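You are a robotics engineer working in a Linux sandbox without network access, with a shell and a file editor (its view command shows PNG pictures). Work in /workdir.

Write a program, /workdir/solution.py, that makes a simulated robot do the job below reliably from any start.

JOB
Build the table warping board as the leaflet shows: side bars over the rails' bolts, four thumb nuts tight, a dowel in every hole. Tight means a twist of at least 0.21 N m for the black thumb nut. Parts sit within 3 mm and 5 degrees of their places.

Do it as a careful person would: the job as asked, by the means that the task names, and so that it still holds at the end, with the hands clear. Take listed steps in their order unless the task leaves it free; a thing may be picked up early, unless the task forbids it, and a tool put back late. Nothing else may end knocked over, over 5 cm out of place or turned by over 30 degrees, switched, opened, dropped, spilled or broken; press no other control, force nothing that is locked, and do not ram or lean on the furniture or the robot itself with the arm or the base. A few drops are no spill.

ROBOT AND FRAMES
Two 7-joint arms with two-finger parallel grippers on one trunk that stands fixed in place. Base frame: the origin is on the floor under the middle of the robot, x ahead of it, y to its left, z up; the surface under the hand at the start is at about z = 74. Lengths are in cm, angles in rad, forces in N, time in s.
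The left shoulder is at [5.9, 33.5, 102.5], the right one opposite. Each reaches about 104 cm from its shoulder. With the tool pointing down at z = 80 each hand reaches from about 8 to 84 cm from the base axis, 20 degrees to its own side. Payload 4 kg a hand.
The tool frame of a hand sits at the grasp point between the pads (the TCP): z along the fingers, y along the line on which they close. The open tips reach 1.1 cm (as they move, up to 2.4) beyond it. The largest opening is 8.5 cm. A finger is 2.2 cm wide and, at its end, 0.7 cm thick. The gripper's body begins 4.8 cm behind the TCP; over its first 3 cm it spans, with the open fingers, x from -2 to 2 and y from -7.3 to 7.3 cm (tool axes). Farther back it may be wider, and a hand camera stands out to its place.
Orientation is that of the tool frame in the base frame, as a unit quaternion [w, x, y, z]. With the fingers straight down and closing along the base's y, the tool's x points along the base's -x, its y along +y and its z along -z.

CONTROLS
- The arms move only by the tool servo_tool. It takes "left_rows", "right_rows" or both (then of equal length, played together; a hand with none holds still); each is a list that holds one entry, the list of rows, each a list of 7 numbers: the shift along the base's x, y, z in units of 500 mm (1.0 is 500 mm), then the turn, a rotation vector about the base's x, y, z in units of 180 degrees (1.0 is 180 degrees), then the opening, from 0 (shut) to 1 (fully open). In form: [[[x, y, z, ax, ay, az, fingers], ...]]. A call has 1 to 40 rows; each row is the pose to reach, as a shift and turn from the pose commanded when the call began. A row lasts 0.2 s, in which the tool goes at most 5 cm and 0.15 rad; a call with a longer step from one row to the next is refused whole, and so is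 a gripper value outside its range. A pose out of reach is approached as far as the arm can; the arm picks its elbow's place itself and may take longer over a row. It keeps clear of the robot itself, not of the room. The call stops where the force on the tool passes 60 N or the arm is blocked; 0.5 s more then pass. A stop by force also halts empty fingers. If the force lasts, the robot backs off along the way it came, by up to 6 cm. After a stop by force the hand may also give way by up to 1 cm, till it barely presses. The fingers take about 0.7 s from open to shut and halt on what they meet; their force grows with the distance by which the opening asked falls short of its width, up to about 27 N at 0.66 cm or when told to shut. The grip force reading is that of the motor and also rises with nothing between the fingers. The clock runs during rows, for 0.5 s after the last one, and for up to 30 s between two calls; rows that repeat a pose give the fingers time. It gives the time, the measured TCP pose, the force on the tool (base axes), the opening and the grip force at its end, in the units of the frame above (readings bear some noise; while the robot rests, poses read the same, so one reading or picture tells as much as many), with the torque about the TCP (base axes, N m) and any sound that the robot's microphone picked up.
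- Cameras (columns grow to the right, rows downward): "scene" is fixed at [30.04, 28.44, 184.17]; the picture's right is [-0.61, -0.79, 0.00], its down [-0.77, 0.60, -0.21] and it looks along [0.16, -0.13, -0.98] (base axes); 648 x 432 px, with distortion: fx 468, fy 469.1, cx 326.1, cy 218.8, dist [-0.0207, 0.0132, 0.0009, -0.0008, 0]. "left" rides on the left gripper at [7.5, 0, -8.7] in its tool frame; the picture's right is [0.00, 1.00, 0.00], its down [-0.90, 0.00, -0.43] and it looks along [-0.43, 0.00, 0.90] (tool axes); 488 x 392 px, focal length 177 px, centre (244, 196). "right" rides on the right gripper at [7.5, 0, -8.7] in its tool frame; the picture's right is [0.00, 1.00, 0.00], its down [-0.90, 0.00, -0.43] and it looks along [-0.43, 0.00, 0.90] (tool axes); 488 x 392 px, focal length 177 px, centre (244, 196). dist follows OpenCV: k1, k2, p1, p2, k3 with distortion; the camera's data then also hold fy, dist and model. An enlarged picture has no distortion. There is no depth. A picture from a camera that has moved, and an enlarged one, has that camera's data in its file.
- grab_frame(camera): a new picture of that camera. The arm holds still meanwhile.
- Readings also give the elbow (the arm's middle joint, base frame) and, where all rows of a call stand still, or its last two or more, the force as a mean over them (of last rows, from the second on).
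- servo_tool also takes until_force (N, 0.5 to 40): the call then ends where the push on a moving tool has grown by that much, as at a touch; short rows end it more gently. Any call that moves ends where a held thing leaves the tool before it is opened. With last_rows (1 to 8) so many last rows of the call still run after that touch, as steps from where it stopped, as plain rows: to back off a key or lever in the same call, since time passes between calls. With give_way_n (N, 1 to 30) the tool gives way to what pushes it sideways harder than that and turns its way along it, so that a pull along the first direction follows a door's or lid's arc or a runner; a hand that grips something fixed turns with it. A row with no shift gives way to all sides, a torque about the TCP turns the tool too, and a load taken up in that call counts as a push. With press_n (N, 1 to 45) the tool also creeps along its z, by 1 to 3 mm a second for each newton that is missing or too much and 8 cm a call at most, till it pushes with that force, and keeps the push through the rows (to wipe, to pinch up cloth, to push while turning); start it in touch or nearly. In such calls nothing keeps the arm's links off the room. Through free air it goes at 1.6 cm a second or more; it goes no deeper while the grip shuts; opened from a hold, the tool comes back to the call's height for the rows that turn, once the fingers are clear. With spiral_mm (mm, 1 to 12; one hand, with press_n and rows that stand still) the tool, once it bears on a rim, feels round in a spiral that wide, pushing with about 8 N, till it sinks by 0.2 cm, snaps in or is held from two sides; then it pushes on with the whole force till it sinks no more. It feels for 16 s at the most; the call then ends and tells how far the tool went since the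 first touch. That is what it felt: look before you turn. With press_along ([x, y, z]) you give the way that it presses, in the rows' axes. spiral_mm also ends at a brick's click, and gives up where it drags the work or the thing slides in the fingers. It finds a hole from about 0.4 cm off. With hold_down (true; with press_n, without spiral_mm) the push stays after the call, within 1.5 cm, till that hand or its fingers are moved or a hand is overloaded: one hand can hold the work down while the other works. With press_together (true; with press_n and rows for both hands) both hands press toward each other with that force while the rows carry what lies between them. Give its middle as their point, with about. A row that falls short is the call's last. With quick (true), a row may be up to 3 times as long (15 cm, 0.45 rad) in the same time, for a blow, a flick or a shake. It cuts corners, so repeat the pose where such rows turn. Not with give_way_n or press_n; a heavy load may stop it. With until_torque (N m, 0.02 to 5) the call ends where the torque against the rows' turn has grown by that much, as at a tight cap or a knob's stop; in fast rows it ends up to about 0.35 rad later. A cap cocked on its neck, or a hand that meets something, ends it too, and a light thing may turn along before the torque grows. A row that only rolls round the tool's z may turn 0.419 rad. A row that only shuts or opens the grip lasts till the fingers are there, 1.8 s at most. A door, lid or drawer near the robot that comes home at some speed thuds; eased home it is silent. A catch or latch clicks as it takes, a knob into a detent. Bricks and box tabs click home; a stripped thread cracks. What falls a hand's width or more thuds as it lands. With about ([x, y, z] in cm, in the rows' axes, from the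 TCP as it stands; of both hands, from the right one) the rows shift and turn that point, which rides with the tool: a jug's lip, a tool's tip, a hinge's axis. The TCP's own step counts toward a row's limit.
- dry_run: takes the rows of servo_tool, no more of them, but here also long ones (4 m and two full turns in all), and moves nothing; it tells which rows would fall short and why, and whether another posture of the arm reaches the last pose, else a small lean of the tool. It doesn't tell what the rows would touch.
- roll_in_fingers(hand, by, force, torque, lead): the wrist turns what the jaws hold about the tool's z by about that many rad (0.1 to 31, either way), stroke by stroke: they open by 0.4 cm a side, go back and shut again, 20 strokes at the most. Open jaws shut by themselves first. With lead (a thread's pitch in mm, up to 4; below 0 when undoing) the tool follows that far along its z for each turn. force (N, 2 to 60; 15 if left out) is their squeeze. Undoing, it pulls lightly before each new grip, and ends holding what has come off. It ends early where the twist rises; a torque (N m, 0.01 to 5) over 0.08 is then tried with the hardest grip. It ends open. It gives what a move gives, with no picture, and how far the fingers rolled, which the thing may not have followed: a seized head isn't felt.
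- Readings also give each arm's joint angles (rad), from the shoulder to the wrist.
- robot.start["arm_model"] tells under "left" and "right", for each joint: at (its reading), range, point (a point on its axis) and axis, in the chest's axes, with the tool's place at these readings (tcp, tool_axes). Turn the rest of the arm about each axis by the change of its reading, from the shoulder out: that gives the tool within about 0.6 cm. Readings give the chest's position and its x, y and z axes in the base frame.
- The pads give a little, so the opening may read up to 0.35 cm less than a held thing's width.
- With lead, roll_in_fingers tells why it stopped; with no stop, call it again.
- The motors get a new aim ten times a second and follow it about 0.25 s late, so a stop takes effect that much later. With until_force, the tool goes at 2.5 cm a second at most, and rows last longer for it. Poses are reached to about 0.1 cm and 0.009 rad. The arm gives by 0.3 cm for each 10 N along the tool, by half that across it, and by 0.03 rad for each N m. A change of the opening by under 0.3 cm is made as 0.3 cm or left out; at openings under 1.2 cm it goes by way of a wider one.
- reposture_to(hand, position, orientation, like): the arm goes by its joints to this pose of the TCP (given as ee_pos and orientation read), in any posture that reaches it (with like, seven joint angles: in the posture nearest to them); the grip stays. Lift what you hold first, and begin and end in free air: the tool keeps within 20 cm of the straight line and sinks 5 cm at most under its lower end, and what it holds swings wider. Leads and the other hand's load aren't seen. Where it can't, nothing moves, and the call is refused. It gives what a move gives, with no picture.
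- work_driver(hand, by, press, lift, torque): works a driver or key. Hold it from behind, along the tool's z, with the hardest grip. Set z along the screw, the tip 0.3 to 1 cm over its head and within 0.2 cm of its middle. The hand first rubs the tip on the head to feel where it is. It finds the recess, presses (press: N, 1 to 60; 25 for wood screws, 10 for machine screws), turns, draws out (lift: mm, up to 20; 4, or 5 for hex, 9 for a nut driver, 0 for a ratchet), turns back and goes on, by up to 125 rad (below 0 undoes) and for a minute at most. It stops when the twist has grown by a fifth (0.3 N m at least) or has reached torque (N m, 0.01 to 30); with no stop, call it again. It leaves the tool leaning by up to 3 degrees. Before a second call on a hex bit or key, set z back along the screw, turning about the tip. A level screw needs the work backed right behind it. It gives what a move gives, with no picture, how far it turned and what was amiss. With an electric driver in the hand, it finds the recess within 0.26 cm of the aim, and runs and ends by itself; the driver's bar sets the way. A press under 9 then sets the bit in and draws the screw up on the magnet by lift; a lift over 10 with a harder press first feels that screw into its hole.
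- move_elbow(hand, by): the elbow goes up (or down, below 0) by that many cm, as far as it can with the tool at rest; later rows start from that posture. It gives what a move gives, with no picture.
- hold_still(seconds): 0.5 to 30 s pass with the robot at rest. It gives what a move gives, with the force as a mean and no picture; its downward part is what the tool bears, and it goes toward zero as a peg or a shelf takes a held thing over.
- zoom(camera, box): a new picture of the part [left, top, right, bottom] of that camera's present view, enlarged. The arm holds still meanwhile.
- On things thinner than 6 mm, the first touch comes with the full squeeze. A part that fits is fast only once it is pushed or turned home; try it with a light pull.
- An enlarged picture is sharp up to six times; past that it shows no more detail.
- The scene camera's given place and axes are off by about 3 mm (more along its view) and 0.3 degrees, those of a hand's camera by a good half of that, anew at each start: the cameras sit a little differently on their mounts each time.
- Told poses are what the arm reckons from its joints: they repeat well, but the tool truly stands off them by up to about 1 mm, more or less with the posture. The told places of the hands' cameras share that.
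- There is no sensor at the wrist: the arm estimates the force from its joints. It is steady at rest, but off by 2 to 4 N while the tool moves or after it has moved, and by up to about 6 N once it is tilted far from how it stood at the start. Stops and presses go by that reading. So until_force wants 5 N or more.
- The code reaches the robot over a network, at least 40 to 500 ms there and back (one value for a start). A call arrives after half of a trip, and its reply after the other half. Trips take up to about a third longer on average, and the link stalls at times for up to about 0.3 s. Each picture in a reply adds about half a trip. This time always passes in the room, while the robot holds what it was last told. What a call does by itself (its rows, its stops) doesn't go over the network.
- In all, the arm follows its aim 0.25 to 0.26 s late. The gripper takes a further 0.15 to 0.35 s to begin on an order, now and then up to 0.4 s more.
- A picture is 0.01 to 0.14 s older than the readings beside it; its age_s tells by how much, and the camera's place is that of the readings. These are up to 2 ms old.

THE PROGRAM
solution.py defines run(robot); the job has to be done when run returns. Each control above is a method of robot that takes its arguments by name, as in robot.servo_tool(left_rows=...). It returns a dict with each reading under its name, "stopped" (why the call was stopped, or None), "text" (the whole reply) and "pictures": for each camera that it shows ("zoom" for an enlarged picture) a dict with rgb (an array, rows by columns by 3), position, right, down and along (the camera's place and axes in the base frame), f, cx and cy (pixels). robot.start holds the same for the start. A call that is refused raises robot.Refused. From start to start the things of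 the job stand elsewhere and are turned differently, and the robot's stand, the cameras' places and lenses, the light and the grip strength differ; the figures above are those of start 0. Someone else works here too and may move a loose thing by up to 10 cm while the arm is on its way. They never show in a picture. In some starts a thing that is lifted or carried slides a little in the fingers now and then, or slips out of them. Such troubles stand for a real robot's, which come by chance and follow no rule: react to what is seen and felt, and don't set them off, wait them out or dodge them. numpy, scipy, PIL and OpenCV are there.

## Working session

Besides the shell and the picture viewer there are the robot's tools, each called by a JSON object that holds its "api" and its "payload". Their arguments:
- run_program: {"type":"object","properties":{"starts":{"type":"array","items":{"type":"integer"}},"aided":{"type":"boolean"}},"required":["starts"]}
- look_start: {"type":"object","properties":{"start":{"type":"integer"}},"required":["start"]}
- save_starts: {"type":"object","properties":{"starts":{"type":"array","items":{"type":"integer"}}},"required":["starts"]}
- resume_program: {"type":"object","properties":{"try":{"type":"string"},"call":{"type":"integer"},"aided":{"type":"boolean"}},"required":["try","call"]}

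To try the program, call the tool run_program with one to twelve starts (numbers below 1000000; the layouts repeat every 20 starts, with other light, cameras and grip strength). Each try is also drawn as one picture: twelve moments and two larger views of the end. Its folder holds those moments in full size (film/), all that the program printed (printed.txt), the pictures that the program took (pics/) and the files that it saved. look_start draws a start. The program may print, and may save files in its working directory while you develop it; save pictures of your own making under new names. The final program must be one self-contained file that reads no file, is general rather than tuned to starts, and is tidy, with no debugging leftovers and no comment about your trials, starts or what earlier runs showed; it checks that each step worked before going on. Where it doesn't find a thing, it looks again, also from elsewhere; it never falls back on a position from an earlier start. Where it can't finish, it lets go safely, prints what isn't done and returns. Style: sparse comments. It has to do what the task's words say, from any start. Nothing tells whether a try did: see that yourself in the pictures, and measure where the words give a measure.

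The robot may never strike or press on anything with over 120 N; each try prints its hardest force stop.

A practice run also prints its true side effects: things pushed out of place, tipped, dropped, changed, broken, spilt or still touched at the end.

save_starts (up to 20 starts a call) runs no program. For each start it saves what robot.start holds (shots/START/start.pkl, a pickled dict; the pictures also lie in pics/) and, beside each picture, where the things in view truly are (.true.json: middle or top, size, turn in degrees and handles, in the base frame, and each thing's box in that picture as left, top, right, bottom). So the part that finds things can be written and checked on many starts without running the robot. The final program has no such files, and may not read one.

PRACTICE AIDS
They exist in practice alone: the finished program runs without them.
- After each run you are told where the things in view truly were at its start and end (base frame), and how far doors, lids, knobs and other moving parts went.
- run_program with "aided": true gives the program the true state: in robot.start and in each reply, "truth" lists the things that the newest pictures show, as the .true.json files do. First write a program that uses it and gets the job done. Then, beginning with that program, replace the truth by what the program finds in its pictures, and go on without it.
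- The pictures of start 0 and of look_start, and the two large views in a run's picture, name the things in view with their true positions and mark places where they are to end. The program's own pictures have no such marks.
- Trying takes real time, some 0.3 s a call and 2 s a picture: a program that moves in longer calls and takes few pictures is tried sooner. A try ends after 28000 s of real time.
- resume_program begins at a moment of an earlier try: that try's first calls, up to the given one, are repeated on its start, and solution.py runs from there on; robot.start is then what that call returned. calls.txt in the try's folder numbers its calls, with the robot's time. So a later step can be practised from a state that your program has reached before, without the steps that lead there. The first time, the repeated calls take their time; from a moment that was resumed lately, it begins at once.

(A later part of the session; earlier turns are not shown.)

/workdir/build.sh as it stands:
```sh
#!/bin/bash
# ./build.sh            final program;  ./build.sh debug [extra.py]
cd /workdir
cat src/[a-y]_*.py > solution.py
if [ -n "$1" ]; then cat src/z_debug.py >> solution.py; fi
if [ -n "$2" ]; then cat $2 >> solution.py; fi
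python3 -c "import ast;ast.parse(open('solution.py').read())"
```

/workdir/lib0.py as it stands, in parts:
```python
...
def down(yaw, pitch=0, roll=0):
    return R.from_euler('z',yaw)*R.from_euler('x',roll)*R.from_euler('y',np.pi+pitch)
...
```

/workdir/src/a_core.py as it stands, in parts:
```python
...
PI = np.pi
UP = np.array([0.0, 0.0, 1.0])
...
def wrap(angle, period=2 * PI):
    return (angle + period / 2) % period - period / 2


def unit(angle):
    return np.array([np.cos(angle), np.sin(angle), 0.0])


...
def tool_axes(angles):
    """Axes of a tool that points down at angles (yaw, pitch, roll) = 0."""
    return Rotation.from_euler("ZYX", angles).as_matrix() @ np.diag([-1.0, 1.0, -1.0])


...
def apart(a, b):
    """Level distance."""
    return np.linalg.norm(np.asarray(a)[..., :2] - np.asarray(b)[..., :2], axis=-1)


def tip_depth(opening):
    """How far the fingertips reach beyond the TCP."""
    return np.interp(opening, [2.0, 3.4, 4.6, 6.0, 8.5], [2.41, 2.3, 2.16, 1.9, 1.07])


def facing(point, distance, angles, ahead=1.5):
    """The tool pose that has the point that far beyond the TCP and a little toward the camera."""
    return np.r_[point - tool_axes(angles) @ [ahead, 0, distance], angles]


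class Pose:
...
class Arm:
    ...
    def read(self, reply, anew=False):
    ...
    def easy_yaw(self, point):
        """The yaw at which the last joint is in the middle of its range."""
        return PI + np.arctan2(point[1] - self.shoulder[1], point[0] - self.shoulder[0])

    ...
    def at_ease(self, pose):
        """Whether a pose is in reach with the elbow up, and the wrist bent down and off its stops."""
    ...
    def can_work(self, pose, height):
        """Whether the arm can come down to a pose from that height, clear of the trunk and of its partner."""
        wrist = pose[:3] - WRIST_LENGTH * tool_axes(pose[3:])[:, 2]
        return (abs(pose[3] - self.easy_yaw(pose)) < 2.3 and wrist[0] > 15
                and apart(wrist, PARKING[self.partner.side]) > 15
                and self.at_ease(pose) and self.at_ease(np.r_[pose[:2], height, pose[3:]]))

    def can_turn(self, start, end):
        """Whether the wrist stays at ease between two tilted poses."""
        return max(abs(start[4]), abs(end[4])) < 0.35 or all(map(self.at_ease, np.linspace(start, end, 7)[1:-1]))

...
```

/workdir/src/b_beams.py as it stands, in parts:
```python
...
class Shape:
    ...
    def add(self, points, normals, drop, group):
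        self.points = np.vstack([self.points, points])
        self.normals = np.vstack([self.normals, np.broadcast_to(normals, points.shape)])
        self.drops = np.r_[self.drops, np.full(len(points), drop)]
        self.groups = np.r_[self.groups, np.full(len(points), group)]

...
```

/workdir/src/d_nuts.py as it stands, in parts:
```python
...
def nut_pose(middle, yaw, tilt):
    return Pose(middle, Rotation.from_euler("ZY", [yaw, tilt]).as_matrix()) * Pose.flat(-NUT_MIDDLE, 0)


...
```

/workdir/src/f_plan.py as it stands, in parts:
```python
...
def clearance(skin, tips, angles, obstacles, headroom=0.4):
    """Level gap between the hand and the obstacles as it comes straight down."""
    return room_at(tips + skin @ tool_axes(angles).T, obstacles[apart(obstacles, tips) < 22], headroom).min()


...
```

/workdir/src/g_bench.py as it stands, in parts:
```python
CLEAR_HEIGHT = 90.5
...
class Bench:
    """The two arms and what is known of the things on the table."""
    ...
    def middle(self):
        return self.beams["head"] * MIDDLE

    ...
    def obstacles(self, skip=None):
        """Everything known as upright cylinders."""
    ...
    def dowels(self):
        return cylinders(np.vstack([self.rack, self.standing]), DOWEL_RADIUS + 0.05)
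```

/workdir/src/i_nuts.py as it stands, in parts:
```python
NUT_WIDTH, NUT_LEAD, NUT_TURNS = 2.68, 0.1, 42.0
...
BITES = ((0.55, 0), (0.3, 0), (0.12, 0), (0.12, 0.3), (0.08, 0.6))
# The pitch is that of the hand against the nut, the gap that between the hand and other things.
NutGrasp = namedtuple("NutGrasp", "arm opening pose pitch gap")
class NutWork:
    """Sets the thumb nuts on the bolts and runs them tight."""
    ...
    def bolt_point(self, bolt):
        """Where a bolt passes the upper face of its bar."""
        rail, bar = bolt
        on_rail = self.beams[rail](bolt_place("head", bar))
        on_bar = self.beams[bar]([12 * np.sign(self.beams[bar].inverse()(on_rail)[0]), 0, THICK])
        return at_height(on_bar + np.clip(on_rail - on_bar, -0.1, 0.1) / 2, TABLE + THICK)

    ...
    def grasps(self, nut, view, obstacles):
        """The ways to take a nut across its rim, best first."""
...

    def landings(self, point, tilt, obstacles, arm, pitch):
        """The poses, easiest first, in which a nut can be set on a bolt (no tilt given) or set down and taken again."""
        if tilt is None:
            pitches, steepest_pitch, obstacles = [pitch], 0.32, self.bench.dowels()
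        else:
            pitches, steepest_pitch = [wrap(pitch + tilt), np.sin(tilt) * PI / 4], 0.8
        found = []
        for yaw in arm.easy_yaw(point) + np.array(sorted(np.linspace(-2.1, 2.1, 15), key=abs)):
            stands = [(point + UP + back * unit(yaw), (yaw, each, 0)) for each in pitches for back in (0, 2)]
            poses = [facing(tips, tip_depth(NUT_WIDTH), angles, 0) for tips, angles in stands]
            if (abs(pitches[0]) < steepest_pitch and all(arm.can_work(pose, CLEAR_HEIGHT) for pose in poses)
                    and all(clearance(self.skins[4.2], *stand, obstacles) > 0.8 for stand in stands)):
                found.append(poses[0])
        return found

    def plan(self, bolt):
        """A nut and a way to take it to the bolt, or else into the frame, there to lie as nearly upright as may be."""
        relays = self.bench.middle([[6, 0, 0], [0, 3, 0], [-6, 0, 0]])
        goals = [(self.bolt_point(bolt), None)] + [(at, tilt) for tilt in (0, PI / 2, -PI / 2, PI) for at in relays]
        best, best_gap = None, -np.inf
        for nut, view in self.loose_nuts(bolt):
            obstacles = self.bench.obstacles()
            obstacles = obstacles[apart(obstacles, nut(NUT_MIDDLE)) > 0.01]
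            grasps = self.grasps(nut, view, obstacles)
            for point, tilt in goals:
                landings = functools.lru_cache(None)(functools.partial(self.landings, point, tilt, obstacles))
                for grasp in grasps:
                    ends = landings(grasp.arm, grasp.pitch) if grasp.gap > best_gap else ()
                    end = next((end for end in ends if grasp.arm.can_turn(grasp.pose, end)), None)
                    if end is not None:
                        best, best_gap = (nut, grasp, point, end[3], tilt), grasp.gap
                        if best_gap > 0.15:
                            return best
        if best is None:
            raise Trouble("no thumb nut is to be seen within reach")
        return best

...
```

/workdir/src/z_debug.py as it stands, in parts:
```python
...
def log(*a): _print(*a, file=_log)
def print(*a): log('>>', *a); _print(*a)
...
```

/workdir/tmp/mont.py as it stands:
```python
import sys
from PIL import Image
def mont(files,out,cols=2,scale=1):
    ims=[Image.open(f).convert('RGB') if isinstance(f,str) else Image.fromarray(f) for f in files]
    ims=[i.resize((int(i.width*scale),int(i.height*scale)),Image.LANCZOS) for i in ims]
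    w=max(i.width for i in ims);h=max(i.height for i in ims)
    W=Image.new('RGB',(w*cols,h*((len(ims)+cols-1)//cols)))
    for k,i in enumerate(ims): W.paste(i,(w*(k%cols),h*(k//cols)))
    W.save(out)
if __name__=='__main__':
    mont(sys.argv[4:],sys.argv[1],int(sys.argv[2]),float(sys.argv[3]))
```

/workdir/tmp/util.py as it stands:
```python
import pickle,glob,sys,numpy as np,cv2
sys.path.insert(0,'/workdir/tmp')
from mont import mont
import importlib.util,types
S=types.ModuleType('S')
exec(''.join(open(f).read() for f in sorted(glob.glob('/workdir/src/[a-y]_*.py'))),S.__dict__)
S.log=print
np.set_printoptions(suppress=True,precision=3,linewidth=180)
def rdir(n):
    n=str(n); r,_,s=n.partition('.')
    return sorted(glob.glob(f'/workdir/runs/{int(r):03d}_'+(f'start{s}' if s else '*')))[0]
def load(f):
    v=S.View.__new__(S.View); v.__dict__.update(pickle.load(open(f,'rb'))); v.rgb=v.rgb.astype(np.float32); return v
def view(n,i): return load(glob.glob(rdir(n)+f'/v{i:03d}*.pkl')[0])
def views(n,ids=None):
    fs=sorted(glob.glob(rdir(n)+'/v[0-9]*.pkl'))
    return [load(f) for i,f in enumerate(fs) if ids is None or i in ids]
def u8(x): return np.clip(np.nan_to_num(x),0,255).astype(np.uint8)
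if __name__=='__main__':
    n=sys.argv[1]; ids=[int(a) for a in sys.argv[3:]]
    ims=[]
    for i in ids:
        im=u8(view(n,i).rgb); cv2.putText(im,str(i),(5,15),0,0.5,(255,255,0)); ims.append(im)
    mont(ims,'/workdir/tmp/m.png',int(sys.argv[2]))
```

{"api": "run_program", "payload": {"starts": [1,2,5,13], "aided": true}}

```text
start 1: the program ran to its end; ended at 1781 s after 1034 calls; force stops 0; side effects: none; picture: runs/035_start1/film.png
truly, at the start (base frame, cm): head rail middle [49.5, 9.5, 75.7], turned -102.0 degrees; foot rail middle [40.9, 36.2, 76.3], turned 3.0 degrees; side bar middle [40.6, 43.2, 75.8], turned -87.0 degrees; side bar middle [46.4, 51.6, 75.8], turned 84.0 degrees; birch dowel middle [39.5, -15.7, 80.3], turned -90.0 degrees; birch dowel middle [39.5, -20.2, 80.3], turned -90.0 degrees; birch dowel middle [39.5, -24.7, 80.3], turned -90.0 degrees; birch dowel middle [39.5, -29.2, 80.3], turned -90.0 degrees; birch dowel middle [44.0, -15.7, 80.3], turned -90.0 degrees; birch dowel middle [44.0, -20.2, 80.3], turned -90.0 degrees; birch dowel middle [44.0, -24.7, 80.3], turned -90.0 degrees; birch dowel middle [44.0, -29.2, 80.3], turned -90.0 degrees; birch dowel middle [48.5, -15.7, 80.3], turned -90.0 degrees; birch dowel middle [48.5, -20.2, 80.3], turned -90.0 degrees; birch dowel middle [48.5, -24.7, 80.3], turned -90.0 degrees; birch dowel middle [48.5, -29.2, 80.3], turned -90.0 degrees
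truly, at the end (base frame, cm): head rail middle [49.7, 10.1, 75.7], turned -90.0 degrees; foot rail middle [25.6, 10.4, 75.7], turned -90.0 degrees; side bar middle [37.7, -5.7, 75.2], turned -91.0 degrees; side bar middle [37.8, 26.3, 75.2], turned 89.0 degrees; birch dowel middle [39.5, -15.7, 80.3], turned -90.0 degrees; birch dowel middle [39.5, -20.2, 80.3], turned -90.0 degrees; birch dowel middle [39.5, -24.7, 80.3], turned -90.0 degrees; birch dowel middle [39.5, -29.2, 80.3], turned -90.0 degrees; birch dowel middle [44.0, -15.7, 80.3], turned -90.0 degrees; birch dowel middle [44.0, -20.2, 80.3], turned -90.0 degrees; birch dowel middle [44.0, -24.7, 80.3], turned -90.0 degrees; birch dowel middle [44.0, -29.2, 80.3], turned -90.0 degrees; birch dowel middle [48.5, -15.7, 80.3], turned -90.0 degrees; birch dowel middle [48.5, -20.2, 80.3], turned -90.0 degrees; birch dowel middle [48.5, -24.7, 80.3], turned -90.0 degrees; birch dowel middle [48.5, -29.2, 80.3], turned -90.0 degrees
Not done the thumb nut is not on its bolt

start 2: the program ran to its end; ended at 1223 s after 922 calls; force stops 0; side effects: none; picture: runs/035_start2/film.png
truly, at the start (base frame, cm): head rail middle [49.5, 16.9, 75.7], turned -94.0 degrees; foot rail middle [40.3, 45.5, 76.3], turned 8.0 degrees; side bar middle [39.3, 52.5, 75.8], turned -82.0 degrees; side bar middle [38.4, 59.4, 75.8], turned -82.0 degrees; birch dowel middle [39.5, -5.7, 80.3], turned -90.0 degrees; birch dowel middle [39.5, -10.2, 80.3], turned -90.0 degrees; birch dowel middle [39.5, -14.7, 80.3], turned -90.0 degrees; birch dowel middle [39.5, -19.2, 80.3], turned -90.0 degrees; birch dowel middle [44.0, -5.7, 80.3], turned -90.0 degrees; birch dowel middle [44.0, -10.2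, 80.3], turned -90.0 degrees; birch dowel middle [44.0, -14.7, 80.3], turned -90.0 degrees; birch dowel middle [44.0, -19.2, 80.3], turned -90.0 degrees; birch dowel middle [48.5, -5.7, 80.3], turned -90.0 degrees; birch dowel middle [48.5, -10.2, 80.3], turned -90.0 degrees; birch dowel middle [48.5, -14.7, 80.3], turned -90.0 degrees; birch dowel middle [48.5, -19.2, 80.3], turned -90.0 degrees
truly, at the end (base frame, cm): head rail middle [54.9, 20.2, 75.7], turned -90.0 degrees; foot rail middle [30.9, 20.2, 75.7], turned -90.0 degrees; side bar middle [42.9, 4.1, 75.2], turned -90.0 degrees; side bar middle [43.0, 36.2, 75.2], turned -90.0 degrees; birch dowel middle [39.5, -5.7, 80.3], turned -90.0 degrees; birch dowel middle [39.5, -10.2, 80.3], turned -90.0 degrees; birch dowel middle [39.5, -14.7, 80.3], turned -90.0 degrees; birch dowel middle [39.5, -19.2, 80.3], turned -90.0 degrees; birch dowel middle [44.0, -5.7, 80.3], turned -90.0 degrees; birch dowel middle [44.0, -10.2, 80.3], turned -90.0 degrees; birch dowel middle [44.0, -14.7, 80.3], turned -90.0 degrees; birch dowel middle [44.0, -19.2, 80.3], turned -90.0 degrees; birch dowel middle [48.5, -5.7, 80.3], turned -90.0 degrees; birch dowel middle [48.5, -10.2, 80.3], turned -90.0 degrees; birch dowel middle [48.5, -14.7, 80.3], turned -90.0 degrees; birch dowel middle [48.5, -19.2, 80.3], turned -90.0 degrees
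Not done the thumb nut is not on its bolt

start 5: the program ran to its end; ended at 1074 s after 746 calls; force stops 0; side effects: none; picture: runs/035_start5/film.png
truly, at the start (base frame, cm): head rail middle [50.3, 19.8, 75.7], turned -83.0 degrees; foot rail middle [42.4, 48.9, 76.3], turned -4.0 degrees; side bar middle [42.9, 55.9, 75.8], turned -94.0 degrees; side bar middle [43.3, 62.9, 75.8], turned -94.0 degrees; birch dowel middle [39.5, -5.7, 80.3], turned -90.0 degrees; birch dowel middle [39.5, -10.2, 80.3], turned -90.0 degrees; birch dowel middle [39.5, -14.7, 80.3], turned -90.0 degrees; birch dowel middle [39.5, -19.2, 80.3], turned -90.0 degrees; birch dowel middle [44.0, -5.7, 80.3], turned -90.0 degrees; birch dowel middle [44.0, -10.2, 80.3], turned -90.0 degrees; birch dowel middle [44.0, -14.7, 80.3], turned -90.0 degrees; birch dowel middle [44.0, -19.2, 80.3], turned -90.0 degrees; birch dowel middle [48.5, -5.7, 80.3], turned -90.0 degrees; birch dowel middle [48.5, -10.2, 80.3], turned -90.0 degrees; birch dowel middle [48.5, -14.7, 80.3], turned -90.0 degrees; birch dowel middle [48.5, -19.2, 80.3], turned -90.0 degrees
truly, at the end (base frame, cm): head rail middle [53.4, 20.9, 75.7], turned -94.0 degrees; foot rail middle [29.4, 22.5, 75.7], turned -94.0 degrees; side bar middle [40.4, 5.7, 75.2], turned -94.0 degrees; side bar middle [42.4, 37.6, 75.2], turned -94.0 degrees; birch dowel middle [39.5, -5.7, 80.3], turned -90.0 degrees; birch dowel middle [39.5, -10.2, 80.3], turned -90.0 degrees; birch dowel middle [39.5, -14.7, 80.3], turned -90.0 degrees; birch dowel middle [39.5, -19.2, 80.3], turned -90.0 degrees; birch dowel middle [44.0, -5.7, 80.3], turned -90.0 degrees; birch dowel middle [44.0, -10.2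, 80.3], turned -90.0 degrees; birch dowel middle [44.0, -14.7, 80.3], turned -90.0 degrees; birch dowel middle [44.0, -19.2, 80.3], turned -90.0 degrees; birch dowel middle [48.5, -5.7, 80.3], turned -90.0 degrees; birch dowel middle [48.5, -10.2, 80.3], turned -90.0 degrees; birch dowel middle [48.5, -14.7, 80.3], turned -90.0 degrees; birch dowel middle [48.5, -19.2, 80.3], turned -90.0 degrees
Not done the thumb nut is not on its bolt

start 13: the program ran to its end; ended at 1461 s after 1069 calls; force stops 0; side effects: none; picture: runs/035_start13/film.png
truly, at the start (base frame, cm): head rail middle [50.5, 11.8, 75.7], turned -91.0 degrees; foot rail middle [45.0, 42.8, 76.3], turned -4.0 degrees; side bar middle [45.6, 49.8, 75.8], turned -94.0 degrees; side bar middle [46.1, 56.7, 75.8], turned -94.0 degrees; birch dowel middle [39.5, -10.7, 80.3], turned -90.0 degrees; birch dowel middle [39.5, -15.2, 80.3], turned -90.0 degrees; birch dowel middle [39.5, -19.7, 80.3], turned -90.0 degrees; birch dowel middle [39.5, -24.2, 80.3], turned -90.0 degrees; birch dowel middle [44.0, -10.7, 80.3], turned -90.0 degrees; birch dowel middle [44.0, -15.2, 80.3], turned -90.0 degrees; birch dowel middle [44.0, -19.7, 80.3], turned -90.0 degrees; birch dowel middle [44.0, -24.2, 80.3], turned -90.0 degrees; birch dowel middle [48.5, -10.7, 80.3], turned -90.0 degrees; birch dowel middle [48.5, -15.2, 80.3], turned -90.0 degrees; birch dowel middle [48.5, -19.7, 80.3], turned -90.0 degrees; birch dowel middle [48.5, -24.2, 80.3], turned -90.0 degrees
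truly, at the end (base frame, cm): head rail middle [49.5, 14.5, 75.7], turned -90.0 degrees; foot rail middle [25.5, 14.6, 75.7], turned -90.0 degrees; side bar middle [37.5, -1.4, 75.2], turned -90.0 degrees; side bar middle [37.5, 30.6, 75.2], turned -90.0 degrees; birch dowel middle [39.5, -10.7, 80.3], turned -90.0 degrees; birch dowel middle [39.5, -15.2, 80.3], turned -90.0 degrees; birch dowel middle [39.5, -19.7, 80.3], turned -90.0 degrees; birch dowel middle [39.5, -24.2, 80.3], turned -90.0 degrees; birch dowel middle [44.0, -10.7, 80.3], turned -90.0 degrees; birch dowel middle [44.0, -15.2, 80.3], turned -90.0 degrees; birch dowel middle [44.0, -19.7, 80.3], turned -90.0 degrees; birch dowel middle [44.0, -24.2, 80.3], turned -90.0 degrees; birch dowel middle [48.5, -10.7, 80.3], turned -90.0 degrees; birch dowel middle [48.5, -15.2, 80.3], turned -90.0 degrees; birch dowel middle [48.5, -19.7, 80.3], turned -90.0 degrees; birch dowel middle [48.5, -24.2, 80.3], turned -90.0 degrees
Not done the thumb nut is not on its bolt
```

```bash
cd /workdir && W=150 ./lg 035_start2 | sed -n '/STATE/,$p' | grep -v "^carry\|^frame\|^follow\|^settled\|^nut?" | head -90
```

```text
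STATE 160
located right [42.888, 4.149, 74.008] 0.11 0.003
calib 28 [-0.13  0.05  0.08 -0.   -0.   -0.   -0.01  0.01  0.04 -0.  ] 0.012421031674264641
tops [0.87 0.86 0.79 0.78 0.78 0.76 0.7  0.69 0.67 0.66 0.65 0.62]
rack 12 [[39.7, -10.4], [39.5, -5.6], [44.1, -5.6], [44.1, -10.2], [39.7, -14.8], [44.1, -14.8], [39.5, -19.4], [48.7, -10.2], [48.7, -5.8], [44.1, -1
STATE 185
nut 1 [ 37.93 -24.63  75.63] 1.0
nut 2 [ 37.9  -24.64  75.02] 0.0 0.94
plan right 4.2 [ 37.9  -24.64  76.83] [279.   0.   0.] 0.0 0.96 218.0 [54.91  4.15 76.4 ] None
nut 3 [ 0.01  0.01 -0.01] 0.9702970297029703
in hand [-0.01 -0.   -0.01] 0.009 0.98 [-1.58 -1.22  3.68]
bolt [0.05 0.1  0.  ] 0.88
nut down -0.24892563535511547
in hand [-0.03 -0.    0.04] 0.003 1.0 [-0.01  0.01  2.19]
nut 1 [54.91  4.23 78.58] 0.88
nut 2 [54.9   4.23 78.01] 0.01 0.87
on bolt [-0.    0.08  2.16]
STATE 214
nut 1 [ 24.71 -22.99  75.74] 0.99
nut 2 [ 24.71 -22.91  75.13] 0.113 0.93
plan left 4.2 [ 24.68 -23.11  76.92] [68. -6.  2.] 0.0 0.64 130.0 [30.87  4.1  76.4 ] None
nut 3 [ 0.02 -0.09 -0.04] 0.9306930693069307
in hand [-0.01 -0.04  0.01] 0.005 0.97 [-1.28  1.53  3.66]
bolt [0.05 0.1  0.  ] 0.91
nut down -0.24704642693692724
in hand [ 0.01 -0.    0.  ] 0.003 1.0 [-0.02  0.02  2.16]
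nut 1 [30.88  4.21 78.47] 0.92
nut 2 [30.87  4.22 78.  ] 0.016 0.86
on bolt [0.01 0.11 2.15]
STATE 242
nut 1 [31.71 -4.06 76.22] 1.0
nut 2 [31.72 -4.04 75.71] 0.0 0.92
plan left 4.2 [31.72 -4.04 77.52] [112.   0.   0.] 0.0 1.77 183.0 [54.95 36.18 76.4 ] None
nut 3 [ 0.03 -0.08 -0.06] 0.9207920792079208
FORCED DROP nut 6 23
TROUBLE the load is not in the fingers
STATE 265
nut 1 [38.72  9.54 75.3 ] 1.0
nut 2 [38.71  9.56 74.64] 3.142 0.93
plan left 4.2 [38.71  9.56 76.69] [115.   0.   0.] -3.14 0.93 152.0 [42.92 14.19 73.98] 3.141592653589793
nut 3 [-0.   -0.25  0.02] 0.392
TROUBLE the thumb nut has moved
STATE 280
nut 1 [38.54  9.65 75.22] 0.14
nut 1 [48.54  8.96 75.33] 1.0
nut 2 [48.54  8.97 74.67] 3.142 0.94
plan left 4.2 [48.54  8.97 76.48] [96.  0.  0.] -3.14 0.71 152.0 [42.9  14.19 74.  ] 3.141592653589793
nut 3 [ 0.05 -0.05 -0.05] 0.9206349206349206
nut 1 [42.86 14.22 75.3 ] 1.0
nut 2 [42.86 14.23 74.65] 3.142 0.93
plan left 4.2 [42.86 14.23 76.71] [151.   0.   0.] -3.14 4.49 152.0 [42.9  14.19 74.  ] 3.141592653589793
nut 3 [ 0.07 -0.01 -0.04] 0.9603174603174603
nut 1 [42.88 14.24 75.3 ] 0.99
nut 2 [42.84 14.24 74.63] 3.142 0.93
plan left 4.2 [42.84 14.24 76.69] [152.   0.   0.] -3.14 4.45 152.0 [42.9  14.19 74.  ] 3.141592653589793
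nut 3 [ 0.06  0.01 -0.02] 0.936
nut 1 [42.9  14.18 75.3 ] 1.0
nut 2 [42.89 14.21 74.61] 3.142 0.92
plan left 4.2 [42.89 14.21 76.67] [159.   0.   0.] -3.14 4.13 152.0 [42.9  14.19 74.  ] 3.141592653589793
nut 3 [ 0.02  0.02 -0.02] 0.936
nut 1 [42.97 14.19 75.28] 1.0
nut 2 [42.95 14.21 74.62] 3.142 0.93
plan left 4.2 [42.95 14.21 76.68] [147.   0.   0.] -3.14 4.51 152.0 [42.9  14.19 74.  ] 3.141592653589793
nut 3 [ 0.05  0.02 -0.02] 0.968
nut 1 [42.95 14.13 75.31] 1.0
nut 2 [42.92 14.16 74.6 ] 3.142 0.89
plan left 4.2 [42.92 14.16 76.65] [159.   0.   0.] -3.14 4.17 152.0 [42.9  14.19 74.  ] 3.141592653589793
nut 3 [ 0.02  0.05 -0.01] 0.944
nut 1 [56.52 37.79 78.15] 0.24
nut 2 [56.45 37.68 78.07] 0.016 0.2
TROUBLE the thumb nut is not on its bolt
STATE 389
nut 1 [42.95 14.18 75.3 ] 1.0
nut 2 [42.94 14.18 74.65] 3.142 0.93
plan left 4.2 [42.94 14.18 76.46] [158.   0.   0.] -3.14 4.2 152.0 [42.91 14.19 74.  ] 3.141592653589793
nut 3 [ 0.03  0.   -0.04] 0.904
nut 1 [42.96 14.13 75.3 ] 1.0
nut 2 [42.93 14.16 74.65] 3.142 0.92
plan left 4.2 [42.93 14.16 76.46] [157.   0.   0.] -3.14 4.27 152.0 [42.91 14.19 74.  ] 3.141592653589793
nut 3 [ 0.04  0.01 -0.04] 0.9206349206349206
nut 1 [42.9  14.24 75.29] 1.0
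nut 2 [42.9  14.25 74.66] 3.142 0.9
plan left 4.2 [42.9  14.25 76.47] [148.   0.   0.] -3.14 4.54 152.0 [42.91 14.19 74.  ] 3.141592653589793
nut 3 [ 0.04  0.01 -0.03] 0.92
nut 1 [42.9  14.16 75.3 ] 1.0
nut 2 [42.88 14.18 74.65] 3.142 0.92
plan left 4.2 [42.88 14.18 76.46] [146.   0.   0.] -3.14 4.51 152.0 [42.91 14.19 74.  ] 3.141592653589793
nut 3 [ 0.04  0.01 -0.02] 0.928
nut 1 [42.9  14.21 75.33] 0.99
nut 2 [42.89 14.24 74.65] 3.142 0.92
```

```bash
cd /workdir/tmp && ls ../shots | head -30 | tr '\n' ' '; grep -n "view" ../runs/035_start2/log.txt | sed -n '95,104p' | tr '\n' ' '; cat > fake.py <<'EOF'
from util import *
class R:
    start=pickle.load(open('/workdir/shots/0/start.pkl','rb'))
    class Refused(Exception): pass
def bench_at(run,call):
    d=pickle.load(open(rdir(run)+f'/state{call:04d}.pkl','rb')); b=S.Bench(R())
    b.beams.update({k:S.Pose(*p) for k,p in d['beams'].items()})
    for k in ('rack','rack_body','standing','backdrop','nuts'): setattr(b,k,d[k])
    return b
EOF
cat > n6.py <<'EOF'
from fake import *
import collections,time
b=bench_at('35.2',389); w=S.NutWork(b); PI=np.pi
nut=S.nut_pose([42.94,14.18,74.65],0.3,PI)
L=open(rdir('35.2')+'/log.txt').read().split('STATE 389')[1]
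import re; ids=[int(x) for x in re.findall(r'view (\d+)',L)[:12]]; print(ids)
v=view('35.2',ids[7])
obs=b.obstacles(); obs=obs[S.apart(obs,nut.pos)>1]
t=time.time(); g=w.grasps(nut,v,obs); print(time.time()-t,len(g))
print(collections.Counter((x.arm.side,round(x.pitch,2),x.gap>0.15) for x in g))
for at in b.middle([[6, 0, 0], [0, 3, 0], [-6, 0, 0]]):
  for tilt,p in ((PI/2,-0.75*PI),(-PI/2,0.75*PI),(PI/2,-PI/2),(0,-PI/4),(0,PI/4)):
    print(at,tilt,p,[[round(np.degrees(e[3])) for e in w.landings(at,tilt,obs,arm,p)] for arm in b.arms])
EOF
python3 n6.py
```

```text
0 1 10 11 12 13 14 15 16 17 18 19 2 3 4 5 6 7 8 9 405:  view 94 call 282 409:  view 95 call 284 412:  view 96 call 286 415:  view 97 call 288 417:  view 98 call 289 420:  view 99 call 291 433:  view 100 call 302 436:  view 101 call 304 438:  view 102 call 305 441:  view 103 call 307 [126, 127, 128, 129, 130, 131, 132, 133, 134, 135, 136, 137]
0.5784873962402344 540
Counter({('right', np.float64(-3.14), np.True_): 36, ('right', np.float64(-2.98), np.True_): 36, ('right', np.float64(2.98), np.True_): 36, ('right', np.float64(-2.83), np.True_): 36, ('left', np.float64(-3.14), np.True_): 34, ('left', np.float64(-2.98), np.True_): 34, ('left', np.float64(2.98), np.True_): 34, ('left', np.float64(2.83), np.True_): 34, ('left', np.float64(2.67), np.True_): 30, ('left', np.float64(2.51), np.True_): 30, ('right', np.float64(2.83), np.True_): 28, ('right', np.float64(-2.67), np.True_): 26, ('right', np.float64(2.67), np.True_): 22, ('left', np.float64(-2.83), np.True_): 20, ('right', np.float64(-2.51), np.True_): 18, ('right', np.float64(2.51), np.True_): 18, ('left', np.float64(2.36), np.False_): 18, ('right', np.float64(-2.36), np.True_): 14, ('right', np.float64(2.36), np.False_): 14, ('left', np.float64(-2.67), np.True_):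 12, ('left', np.float64(2.36), np.True_): 6, ('left', np.float64(-2.51), np.True_): 4})
[42.898 14.188 74.002] 1.5707963267948966 -2.356194490192345 [[], []]
[42.898 14.188 74.002] -1.5707963267948966 2.356194490192345 [[], []]
[42.898 14.188 74.002] 1.5707963267948966 -1.5707963267948966 [[], [163, 146, 129]]
[42.898 14.188 74.002] 0 -0.7853981633974483 [[256], []]
[42.898 14.188 74.002] 0 0.7853981633974483 [[], [163, 146, 129]]
[45.897 20.189 74.002] 1.5707963267948966 -2.356194490192345 [[], []]
[45.897 20.189 74.002] -1.5707963267948966 2.356194490192345 [[], []]
[45.897 20.189 74.002] 1.5707963267948966 -1.5707963267948966 [[], [182, 165, 147]]
[45.897 20.189 74.002] 0 -0.7853981633974483 [[], []]
[45.897 20.189 74.002] 0 0.7853981633974483 [[], [182, 165, 147]]
[42.897 26.188 74.002] 1.5707963267948966 -2.356194490192345 [[], []]
[42.897 26.188 74.002] -1.5707963267948966 2.356194490192345 [[], []]
[42.897 26.188 74.002] 1.5707963267948966 -1.5707963267948966 [[], []]
[42.897 26.188 74.002] 0 -0.7853981633974483 [[117, 100, 83, 66], []]
[42.897 26.188 74.002] 0 0.7853981633974483 [[], []]
```

```bash
cd /workdir/tmp && cat > n7.py <<'EOF'
from fake import *
b=bench_at('35.2',389); w=S.NutWork(b); PI=np.pi
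obs=b.obstacles(); obs=obs[S.apart(obs,[42.9,14.2])>1]
print(b.nuts, b.left.shoulder)
for at in b.middle([[6, 0, 0], [0, 0, 0], [-6, 0, 0]]):
  for arm in b.arms:
    for q in (PI/4,-PI/4):
      row=[]
      for yaw in np.radians(np.arange(15,346,15)):
        pose=S.facing(at+S.UP,2.35,(yaw,q,0),0); axes=S.tool_axes(pose[3:]); wr=pose[:3]-31*axes[:,2]
        c='.'
        if abs(yaw-arm.easy_yaw(pose))>=2.3: c='y'
        elif wr[0]<=15: c='t'
        elif not 24.8<np.linalg.norm(wr-arm.shoulder)<71.7: c='s'
        elif not arm.at_ease(pose): c='e'
        elif not arm.can_work(pose,90.5): c='h'
        elif S.clearance(w.skins[4.2],at+S.UP,pose[3:],obs)<0.8: c='o'
        row.append(c)
      print(at[:2].round(),arm.side[0],round(q,1),' '.join(row),round(np.degrees(arm.easy_yaw(at))))
print(np.arange(15,346,15))
EOF
python3 n7.py
```

```text
[[ 31.06  -15.501  75.8     1.638]
 [ 55.507   3.62   75.8     2.17 ]
 [ 29.755   3.56   75.8     2.341]
 [ 52.481   6.375  75.8     0.757]
 [ 42.898  14.188  75.5     2.   ]
 [ 69.013  22.771  75.8     1.016]
 [ 71.013  32.971  75.8     0.855]] [  5.9   33.54 102.5 ]
[43. 14.] l 0.8 y e e e e e e e s s s s e e e e e e y y y y y 152
[43. 14.] l -0.8 y e o o o . o o h h h o o o o . . e e y y y y 152
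[43. 14.] r 0.8 y y y y y y s s . . . e e e e e e e e . . . s 232
[43. 14.] r -0.8 y y y y y y e o o o s s s s s s s s s s o o o 232
[43. 20.] l 0.8 y y e e e e e e s s s s s e e e e e e y y y y 160
[43. 20.] l -0.8 y e o o o o o o o o o o o o o o o o e y y y y 160
[43. 20.] r 0.8 y y y y y y s s s . . . e e e e e e e . . h s 235
[43. 20.] r -0.8 y y y y y y e o o h s s s s s s s s s s s o o 235
[43. 26.] l 0.8 y y e e e e e e s s s s s e e e e e e y y y y 169
[43. 26.] l -0.8 y y e . . . . . o o o o o o o o o . e e y y y 169
[43. 26.] r 0.8 y y y y y y y s s s . . e e e e e e . . . s s 238
[43. 26.] r -0.8 y y y y y y y . o s s s s s s s s s s s s s o 238
[ 15  30  45  60  75  90 105 120 135 150 165 180 195 210 225 240 255 270 285 300 315 330 345]
```

```bash
cd /workdir/tmp && python3 - <<'EOF'
import pickle
s=pickle.load(open('/workdir/shots/0/start.pkl','rb'))
print(s['arm_model']['left']['range'])
EOF
ls ../runs/0{28,31,32,34,35}_*/state*.pkl | awk -F/ '{if(!($3 in a)){a[$3]=0} a[$3]++; if(a[$3]==2) print $3, $4}' > states.txt; wc -l states.txt
cat > n8.py <<'EOF'
from fake import *
PI=np.pi; seen=set()
for l in open('states.txt'):
    d,f=l.split(); st=int(d.split('start')[1])
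    if st in seen: continue
    seen.add(st)
    try: b=bench_at(f'{int(d[:3])}.{st}',int(f[5:9]))
    except Exception as e: continue
    w=S.NutWork(b); b.nuts=np.zeros((0,4)); obs=b.obstacles()
    out=[]
    for arm in b.arms:
        ok={}
        for i,at in enumerate(b.middle([[6, 0, 0], [0, 3, 0], [-6, 0, 0]])):
            for k in (-5,-4,-3,3,4,5):
                q=k*PI/20; ok[i,k]=[]
                for yaw in arm.easy_yaw(at)+np.linspace(-2.1,2.1,15):
                    pose=S.facing(at+S.UP,2.35,(yaw,q,0),0)
                    if arm.can_work(pose,90.5) and S.clearance(w.skins[4.2],at+S.UP,pose[3:],obs)>0.5: ok[i,k].append(pose)
        best=[]
        for i in range(3):
            r=0
            for (i0,k0),ps in ok.items():
                for (i1,k1),qs in ok.items():
                    if i0==i and abs(k1-k0)>r and any(arm.can_turn(p,q) for p in ps for q in qs): r=abs(k1-k0)
            best.append(r)
        out.append(best)
    print(st,b.middle.pos[:2].round(),out)
EOF
python3 n8.py
```

```text
[[-3.05433, 3.05433], [-2.19911, 2.19911], [-3.05433, 3.05433], [0.03491, 2.53073], [-3.05433, 3.05433], [-2.04204, 2.04204], [-3.05433, 3.05433]]
24 states.txt
11 [43. 19.] [[9, 9, 9], [10, 10, 10]]
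12 [44. 12.] [[10, 10, 10], [10, 10, 10]]
15 [42. 23.] [[8, 8, 8], [10, 10, 10]]
16 [37. 16.] [[8, 8, 8], [10, 10, 10]]
14 [43. 25.] [[8, 8, 8], [10, 9, 10]]
17 [43. 22.] [[8, 8, 8], [10, 10, 10]]
8 [42. 25.] [[8, 8, 8], [10, 10, 10]]
0 [47. 16.] [[10, 10, 10], [10, 10, 10]]
4 [46. 13.] [[10, 10, 10], [10, 10, 10]]
7 [40. 10.] [[9, 9, 9], [10, 10, 10]]
1 [38. 10.] [[9, 9, 9], [10, 10, 10]]
10 [38. 15.] [[8, 8, 8], [10, 10, 10]]
13 [38. 15.] [[8, 8, 8], [10, 10, 10]]
18 [48. 26.] [[9, 9, 9], [9, 9, 8]]
2 [43. 20.] [[9, 9, 9], [10, 10, 10]]
3 [46. 15.] [[10, 10, 10], [10, 10, 10]]
6 [42.  9.] [[10, 10, 10], [10, 10, 10]]
9 [46. 14.] [[10, 10, 10], [10, 10, 10]]
5 [41. 22.] [[8, 8, 8], [9, 9, 9]]
```

```bash
cd /workdir && python3 - <<'EOF'
p='src/i_nuts.py'; s=open(p).read()
a=s.index("    def landings"); b=s.index("        best, best_gap = None")
s=s[:a]+'''    def landings(self, point, tilt, obstacles, arm, pitch):
        """The poses, easiest first, in which a hand can set a nut on a bolt (no tilt given) or on the table."""
        pitch, found = wrap(pitch + (tilt or 0)), []
        if abs(pitch) > (0.32 if tilt is None else 0.8):
            return found
        for yaw in arm.easy_yaw(point) + np.array(sorted(np.linspace(-2.1, 2.1, 15), key=abs)):
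            angles, tips = (yaw, pitch, 0), [point + UP + back * unit(yaw) for back in (0, 2)]
            poses = [facing(at, tip_depth(NUT_WIDTH), angles, 0) for at in tips]
            if (all(arm.can_work(pose, CLEAR_HEIGHT) for pose in poses)
                    and all(clearance(self.skins[4.2], at, angles, obstacles) > 0.8 for at in tips)):
                found.append(poses[0])
        return found

    def plan(self, bolt):
        """A nut and a way to take it to the bolt, or else into the frame, there to lie as nearly upright as may be."""
        relays = self.bench.middle([[6, 0, 0], [0, 3, 0], [-6, 0, 0]])
        goals = [(self.bolt_point(bolt), None)] + [(point, tilt) for tilt in RELAY_TILTS for point in relays]
'''+s[b:]
s=s.replace("""                landings = functools.lru_cache(None)(functools.partial(self.landings, point, tilt, obstacles))
""","""                near = self.bench.dowels() if tilt is None else obstacles
                landings = functools.lru_cache(None)(functools.partial(self.landings, point, tilt, near))
""")
s=s.replace("# The pitch is that","""# Let go at these tilts, a nut settles upright, from the sixth on its edge, and at the last one upside down.
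RELAY_TILTS = np.array([0, 3, -3, 5, -5, 10, -10, 12, -12, 20]) * PI / 20
# The pitch is that""")
open(p,'w').write(s)
EOF
./build.sh d tmp/t15.py; for s in 1 5 13; do ./ev 035_start$s | cut -c1-900; done; for s in 1 5 13; do W=150 ./lg 035_start$s | grep -A4 "^nut 2.* 1.571" | head -12; done
```

```text
spiral -0.027806055458270862;DROP nut 8 16;!the load is not in the fingers;DROP nut 3 14;!the load is not in the fingers;DROP nut 13 15;!the load is not in the fingers;DROP nut 2 4;!the load is not in the fingers;spiral [ 0.15 -0.17 -0.54];!something is in the way at the thumb nut;DROP nut 3 11;!the load is not in the fingers;unwound [ 0.02  0.06  0.04  1.56 -0.    1.52  0.02];5 !the thumb nut is not on its bolt;unwound [-0.07  0.07 -0.06  1.55  0.01  1.52  0.02];!the thumb nut is not on its bolt;>> Not done the thumb nut is not on its bolt;
DROP nut 18 26;!the load is not in the fingers;DROP nut 9 16;!the load is not in the fingers;DROP nut 3 6;!the load is not in the fingers;5 !the thumb nut is not on its bolt;>> Not done the thumb nut is not on its bolt;
!the load is not in the fingers;DROP nut 7 20;!the load is not in the fingers;DROP nut 7 11;!the load is not in the fingers;8 !the thumb nut is not on its bolt;>> Not done the thumb nut is not on its bolt;
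```

```bash
cd /workdir && W=170 ./lg 035_start1 | grep -B14 -A8 "something is in the way" | grep -v "^frame\|^follow"
```

```text
nut 1 [49.69 -5.85 78.32] 0.9
nut 2 [49.72 -5.84 77.85] 0.013 0.85
on bolt [ 0.18 -0.12  2.  ]
STATE 296
nut 1 [30.91 -8.98 75.75] 0.33
nut 2 [30.93 -9.37 74.7 ] 3.142 0.81
nut 1 [ 32.08 -12.4   76.31] 0.69
nut 2 [ 31.96 -12.31  75.17] 0.728 0.95
nut 1 [ 32.15 -12.21  76.46] 0.74
nut 2 [ 31.94 -12.3   75.18] 0.729 0.95
plan right 4.2 [ 31.95 -11.23  77.27] [270. -42.   0.] 0.0 0.85 235.0 [25.73 -5.42 76.4 ] None
nut 3 [ 0.07 -0.04  0.07] 0.81
TROUBLE something is in the way at the thumb nut
nut? [50.45 -5.49 75.8 ] 1.4095868076524407
nut? [ 34.65 -11.29  75.8 ] 1.1141944746460073
nut? [ 39.65 -33.09  75.8 ] 1.197650737027102
nut? [50.45 -5.4  75.8 ] 2.1769707637149467
STATE 324
nut 1 [30.83 -8.93 75.2 ] 0.33
```

{"api": "run_program", "payload": {"starts": [1,2,5,13], "aided": true}}

```text
start 1: the program ran to its end; ended at 582 s after 335 calls; force stops 0; side effects: none; picture: runs/036_start1/film.png
truly, at the start (base frame, cm): head rail middle [49.5, 9.5, 75.7], turned -102.0 degrees; foot rail middle [40.9, 36.2, 76.3], turned 3.0 degrees; side bar middle [40.6, 43.2, 75.8], turned -87.0 degrees; side bar middle [46.4, 51.6, 75.8], turned 84.0 degrees; birch dowel middle [39.5, -15.7, 80.3], turned -90.0 degrees; birch dowel middle [39.5, -20.2, 80.3], turned -90.0 degrees; birch dowel middle [39.5, -24.7, 80.3], turned -90.0 degrees; birch dowel middle [39.5, -29.2, 80.3], turned -90.0 degrees; birch dowel middle [44.0, -15.7, 80.3], turned -90.0 degrees; birch dowel middle [44.0, -20.2, 80.3], turned -90.0 degrees; birch dowel middle [44.0, -24.7, 80.3], turned -90.0 degrees; birch dowel middle [44.0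, -29.2, 80.3], turned -90.0 degrees; birch dowel middle [48.5, -15.7, 80.3], turned -90.0 degrees; birch dowel middle [48.5, -20.2, 80.3], turned -90.0 degrees; birch dowel middle [48.5, -24.7, 80.3], turned -90.0 degrees; birch dowel middle [48.5, -29.2, 80.3], turned -90.0 degrees
truly, at the end (base frame, cm): head rail middle [49.5, 9.9, 75.7], turned -90.0 degrees; foot rail middle [25.5, 9.9, 75.7], turned -90.0 degrees; side bar middle [37.5, -6.1, 75.2], turned -90.0 degrees; side bar middle [37.5, 26.0, 75.2], turned 90.0 degrees; birch dowel middle [39.5, -15.7, 80.3], turned -90.0 degrees; birch dowel middle [39.5, -20.2, 80.3], turned -90.0 degrees; birch dowel middle [39.5, -24.7, 80.3], turned -90.0 degrees; birch dowel middle [39.5, -29.2, 80.3], turned -90.0 degrees; birch dowel middle [44.0, -15.7, 80.3], turned -90.0 degrees; birch dowel middle [44.0, -20.2, 80.3], turned -90.0 degrees; birch dowel middle [44.0, -24.7, 80.3], turned -90.0 degrees; birch dowel middle [44.0, -29.2, 80.3], turned -90.0 degrees; birch dowel middle [48.5, -15.7, 80.3], turned -90.0 degrees; birch dowel middle [48.5, -20.2, 80.3], turned -90.0 degrees; birch dowel middle [48.5, -24.7, 80.3], turned -90.0 degrees; birch dowel middle [48.5, -29.2, 80.3], turned -90.0 degrees
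nuts done

start 2: the program ran to its end; ended at 467 s after 297 calls; force stops 0; side effects: none; picture: runs/036_start2/film.png
truly, at the start (base frame, cm): head rail middle [49.5, 16.9, 75.7], turned -94.0 degrees; foot rail middle [40.3, 45.5, 76.3], turned 8.0 degrees; side bar middle [39.3, 52.5, 75.8], turned -82.0 degrees; side bar middle [38.4, 59.4, 75.8], turned -82.0 degrees; birch dowel middle [39.5, -5.7, 80.3], turned -90.0 degrees; birch dowel middle [39.5, -10.2, 80.3], turned -90.0 degrees; birch dowel middle [39.5, -14.7, 80.3], turned -90.0 degrees; birch dowel middle [39.5, -19.2, 80.3], turned -90.0 degrees; birch dowel middle [44.0, -5.7, 80.3], turned -90.0 degrees; birch dowel middle [44.0, -10.2, 80.3], turned -90.0 degrees; birch dowel middle [44.0, -14.7, 80.3], turned -90.0 degrees; birch dowel middle [44.0, -19.2, 80.3], turned -90.0 degrees; birch dowel middle [48.5, -5.7, 80.3], turned -90.0 degrees; birch dowel middle [48.5, -10.2, 80.3], turned -90.0 degrees; birch dowel middle [48.5, -14.7, 80.3], turned -90.0 degrees; birch dowel middle [48.5, -19.2, 80.3], turned -90.0 degrees
truly, at the end (base frame, cm): head rail middle [55.0, 19.9, 75.7], turned -90.0 degrees; foot rail middle [31.0, 19.9, 75.7], turned -90.0 degrees; side bar middle [43.0, 3.9, 75.2], turned -90.0 degrees; side bar middle [43.1, 35.9, 75.2], turned -90.0 degrees; birch dowel middle [39.5, -5.7, 80.3], turned -90.0 degrees; birch dowel middle [39.5, -10.2, 80.3], turned -90.0 degrees; birch dowel middle [39.5, -14.7, 80.3], turned -90.0 degrees; birch dowel middle [39.5, -19.2, 80.3], turned -90.0 degrees; birch dowel middle [44.0, -5.7, 80.3], turned -90.0 degrees; birch dowel middle [44.0, -10.2, 80.3], turned -90.0 degrees; birch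 dowel middle [44.0, -14.7, 80.3], turned -90.0 degrees; birch dowel middle [44.0, -19.2, 80.3], turned -90.0 degrees; birch dowel middle [48.5, -5.7, 80.3], turned -90.0 degrees; birch dowel middle [48.5, -10.2, 80.3], turned -90.0 degrees; birch dowel middle [48.5, -14.7, 80.3], turned -90.0 degrees; birch dowel middle [48.5, -19.2, 80.3], turned -90.0 degrees
nuts done

start 5: the program ran to its end; ended at 1658 s after 1040 calls; force stops 0; side effects: none; picture: runs/036_start5/film.png
truly, at the start (base frame, cm): head rail middle [50.3, 19.8, 75.7], turned -83.0 degrees; foot rail middle [42.4, 48.9, 76.3], turned -4.0 degrees; side bar middle [42.9, 55.9, 75.8], turned -94.0 degrees; side bar middle [43.3, 62.9, 75.8], turned -94.0 degrees; birch dowel middle [39.5, -5.7, 80.3], turned -90.0 degrees; birch dowel middle [39.5, -10.2, 80.3], turned -90.0 degrees; birch dowel middle [39.5, -14.7, 80.3], turned -90.0 degrees; birch dowel middle [39.5, -19.2, 80.3], turned -90.0 degrees; birch dowel middle [44.0, -5.7, 80.3], turned -90.0 degrees; birch dowel middle [44.0, -10.2, 80.3], turned -90.0 degrees; birch dowel middle [44.0, -14.7, 80.3], turned -90.0 degrees; birch dowel middle [44.0, -19.2, 80.3], turned -90.0 degrees; birch dowel middle [48.5, -5.7, 80.3], turned -90.0 degrees; birch dowel middle [48.5, -10.2, 80.3], turned -90.0 degrees; birch dowel middle [48.5, -14.7, 80.3], turned -90.0 degrees; birch dowel middle [48.5, -19.2, 80.3], turned -90.0 degrees
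truly, at the end (base frame, cm): head rail middle [53.5, 20.9, 75.7], turned -94.0 degrees; foot rail middle [29.5, 22.3, 75.7], turned -94.0 degrees; side bar middle [40.5, 5.6, 75.2], turned -93.0 degrees; side bar middle [42.5, 37.6, 75.2], turned -93.0 degrees; birch dowel middle [39.5, -5.7, 80.3], turned -90.0 degrees; birch dowel middle [39.5, -10.2, 80.3], turned -90.0 degrees; birch dowel middle [39.5, -14.7, 80.3], turned -90.0 degrees; birch dowel middle [39.5, -19.2, 80.3], turned -90.0 degrees; birch dowel middle [44.0, -5.7, 80.3], turned -90.0 degrees; birch dowel middle [44.0, -10.2, 80.3], turned -90.0 degrees; birch dowel middle [44.0, -14.7, 80.3], turned -90.0 degrees; birch dowel middle [44.0, -19.2, 80.3], turned -90.0 degrees; birch dowel middle [48.5, -5.7, 80.3], turned -90.0 degrees; birch dowel middle [48.5, -10.2, 80.3], turned -90.0 degrees; birch dowel middle [48.5, -14.7, 80.3], turned -90.0 degrees; birch dowel middle [48.5, -19.2, 80.3], turned -90.0 degrees
Not done no thumb nut is to be seen within reach

start 13: the program ran to its end; ended at 877 s after 520 calls; force stops 0; side effects: none; picture: runs/036_start13/film.png
truly, at the start (base frame, cm): head rail middle [50.5, 11.8, 75.7], turned -91.0 degrees; foot rail middle [45.0, 42.8, 76.3], turned -4.0 degrees; side bar middle [45.6, 49.8, 75.8], turned -94.0 degrees; side bar middle [46.1, 56.7, 75.8], turned -94.0 degrees; birch dowel middle [39.5, -10.7, 80.3], turned -90.0 degrees; birch dowel middle [39.5, -15.2, 80.3], turned -90.0 degrees; birch dowel middle [39.5, -19.7, 80.3], turned -90.0 degrees; birch dowel middle [39.5, -24.2, 80.3], turned -90.0 degrees; birch dowel middle [44.0, -10.7, 80.3], turned -90.0 degrees; birch dowel middle [44.0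, -15.2, 80.3], turned -90.0 degrees; birch dowel middle [44.0, -19.7, 80.3], turned -90.0 degrees; birch dowel middle [44.0, -24.2, 80.3], turned -90.0 degrees; birch dowel middle [48.5, -10.7, 80.3], turned -90.0 degrees; birch dowel middle [48.5, -15.2, 80.3], turned -90.0 degrees; birch dowel middle [48.5, -19.7, 80.3], turned -90.0 degrees; birch dowel middle [48.5, -24.2, 80.3], turned -90.0 degrees
truly, at the end (base frame, cm): head rail middle [49.6, 14.0, 75.7], turned -90.0 degrees; foot rail middle [25.5, 14.0, 75.7], turned -90.0 degrees; side bar middle [37.7, -2.0, 75.2], turned -90.0 degrees; side bar middle [37.5, 30.0, 75.2], turned -90.0 degrees; birch dowel middle [39.5, -10.7, 80.3], turned -90.0 degrees; birch dowel middle [39.5, -15.2, 80.3], turned -90.0 degrees; birch dowel middle [39.5, -19.7, 80.3], turned -90.0 degrees; birch dowel middle [39.5, -24.2, 80.3], turned -90.0 degrees; birch dowel middle [44.0, -10.7, 80.3], turned -90.0 degrees; birch dowel middle [44.0, -15.2, 80.3], turned -90.0 degrees; birch dowel middle [44.0, -19.7, 80.3], turned -90.0 degrees; birch dowel middle [44.0, -24.2, 80.3], turned -90.0 degrees; birch dowel middle [48.5, -10.7, 80.3], turned -90.0 degrees; birch dowel middle [48.5, -15.2, 80.3], turned -90.0 degrees; birch dowel middle [48.5, -19.7, 80.3], turned -90.0 degrees; birch dowel middle [48.5, -24.2, 80.3], turned -90.0 degrees
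nuts done
```

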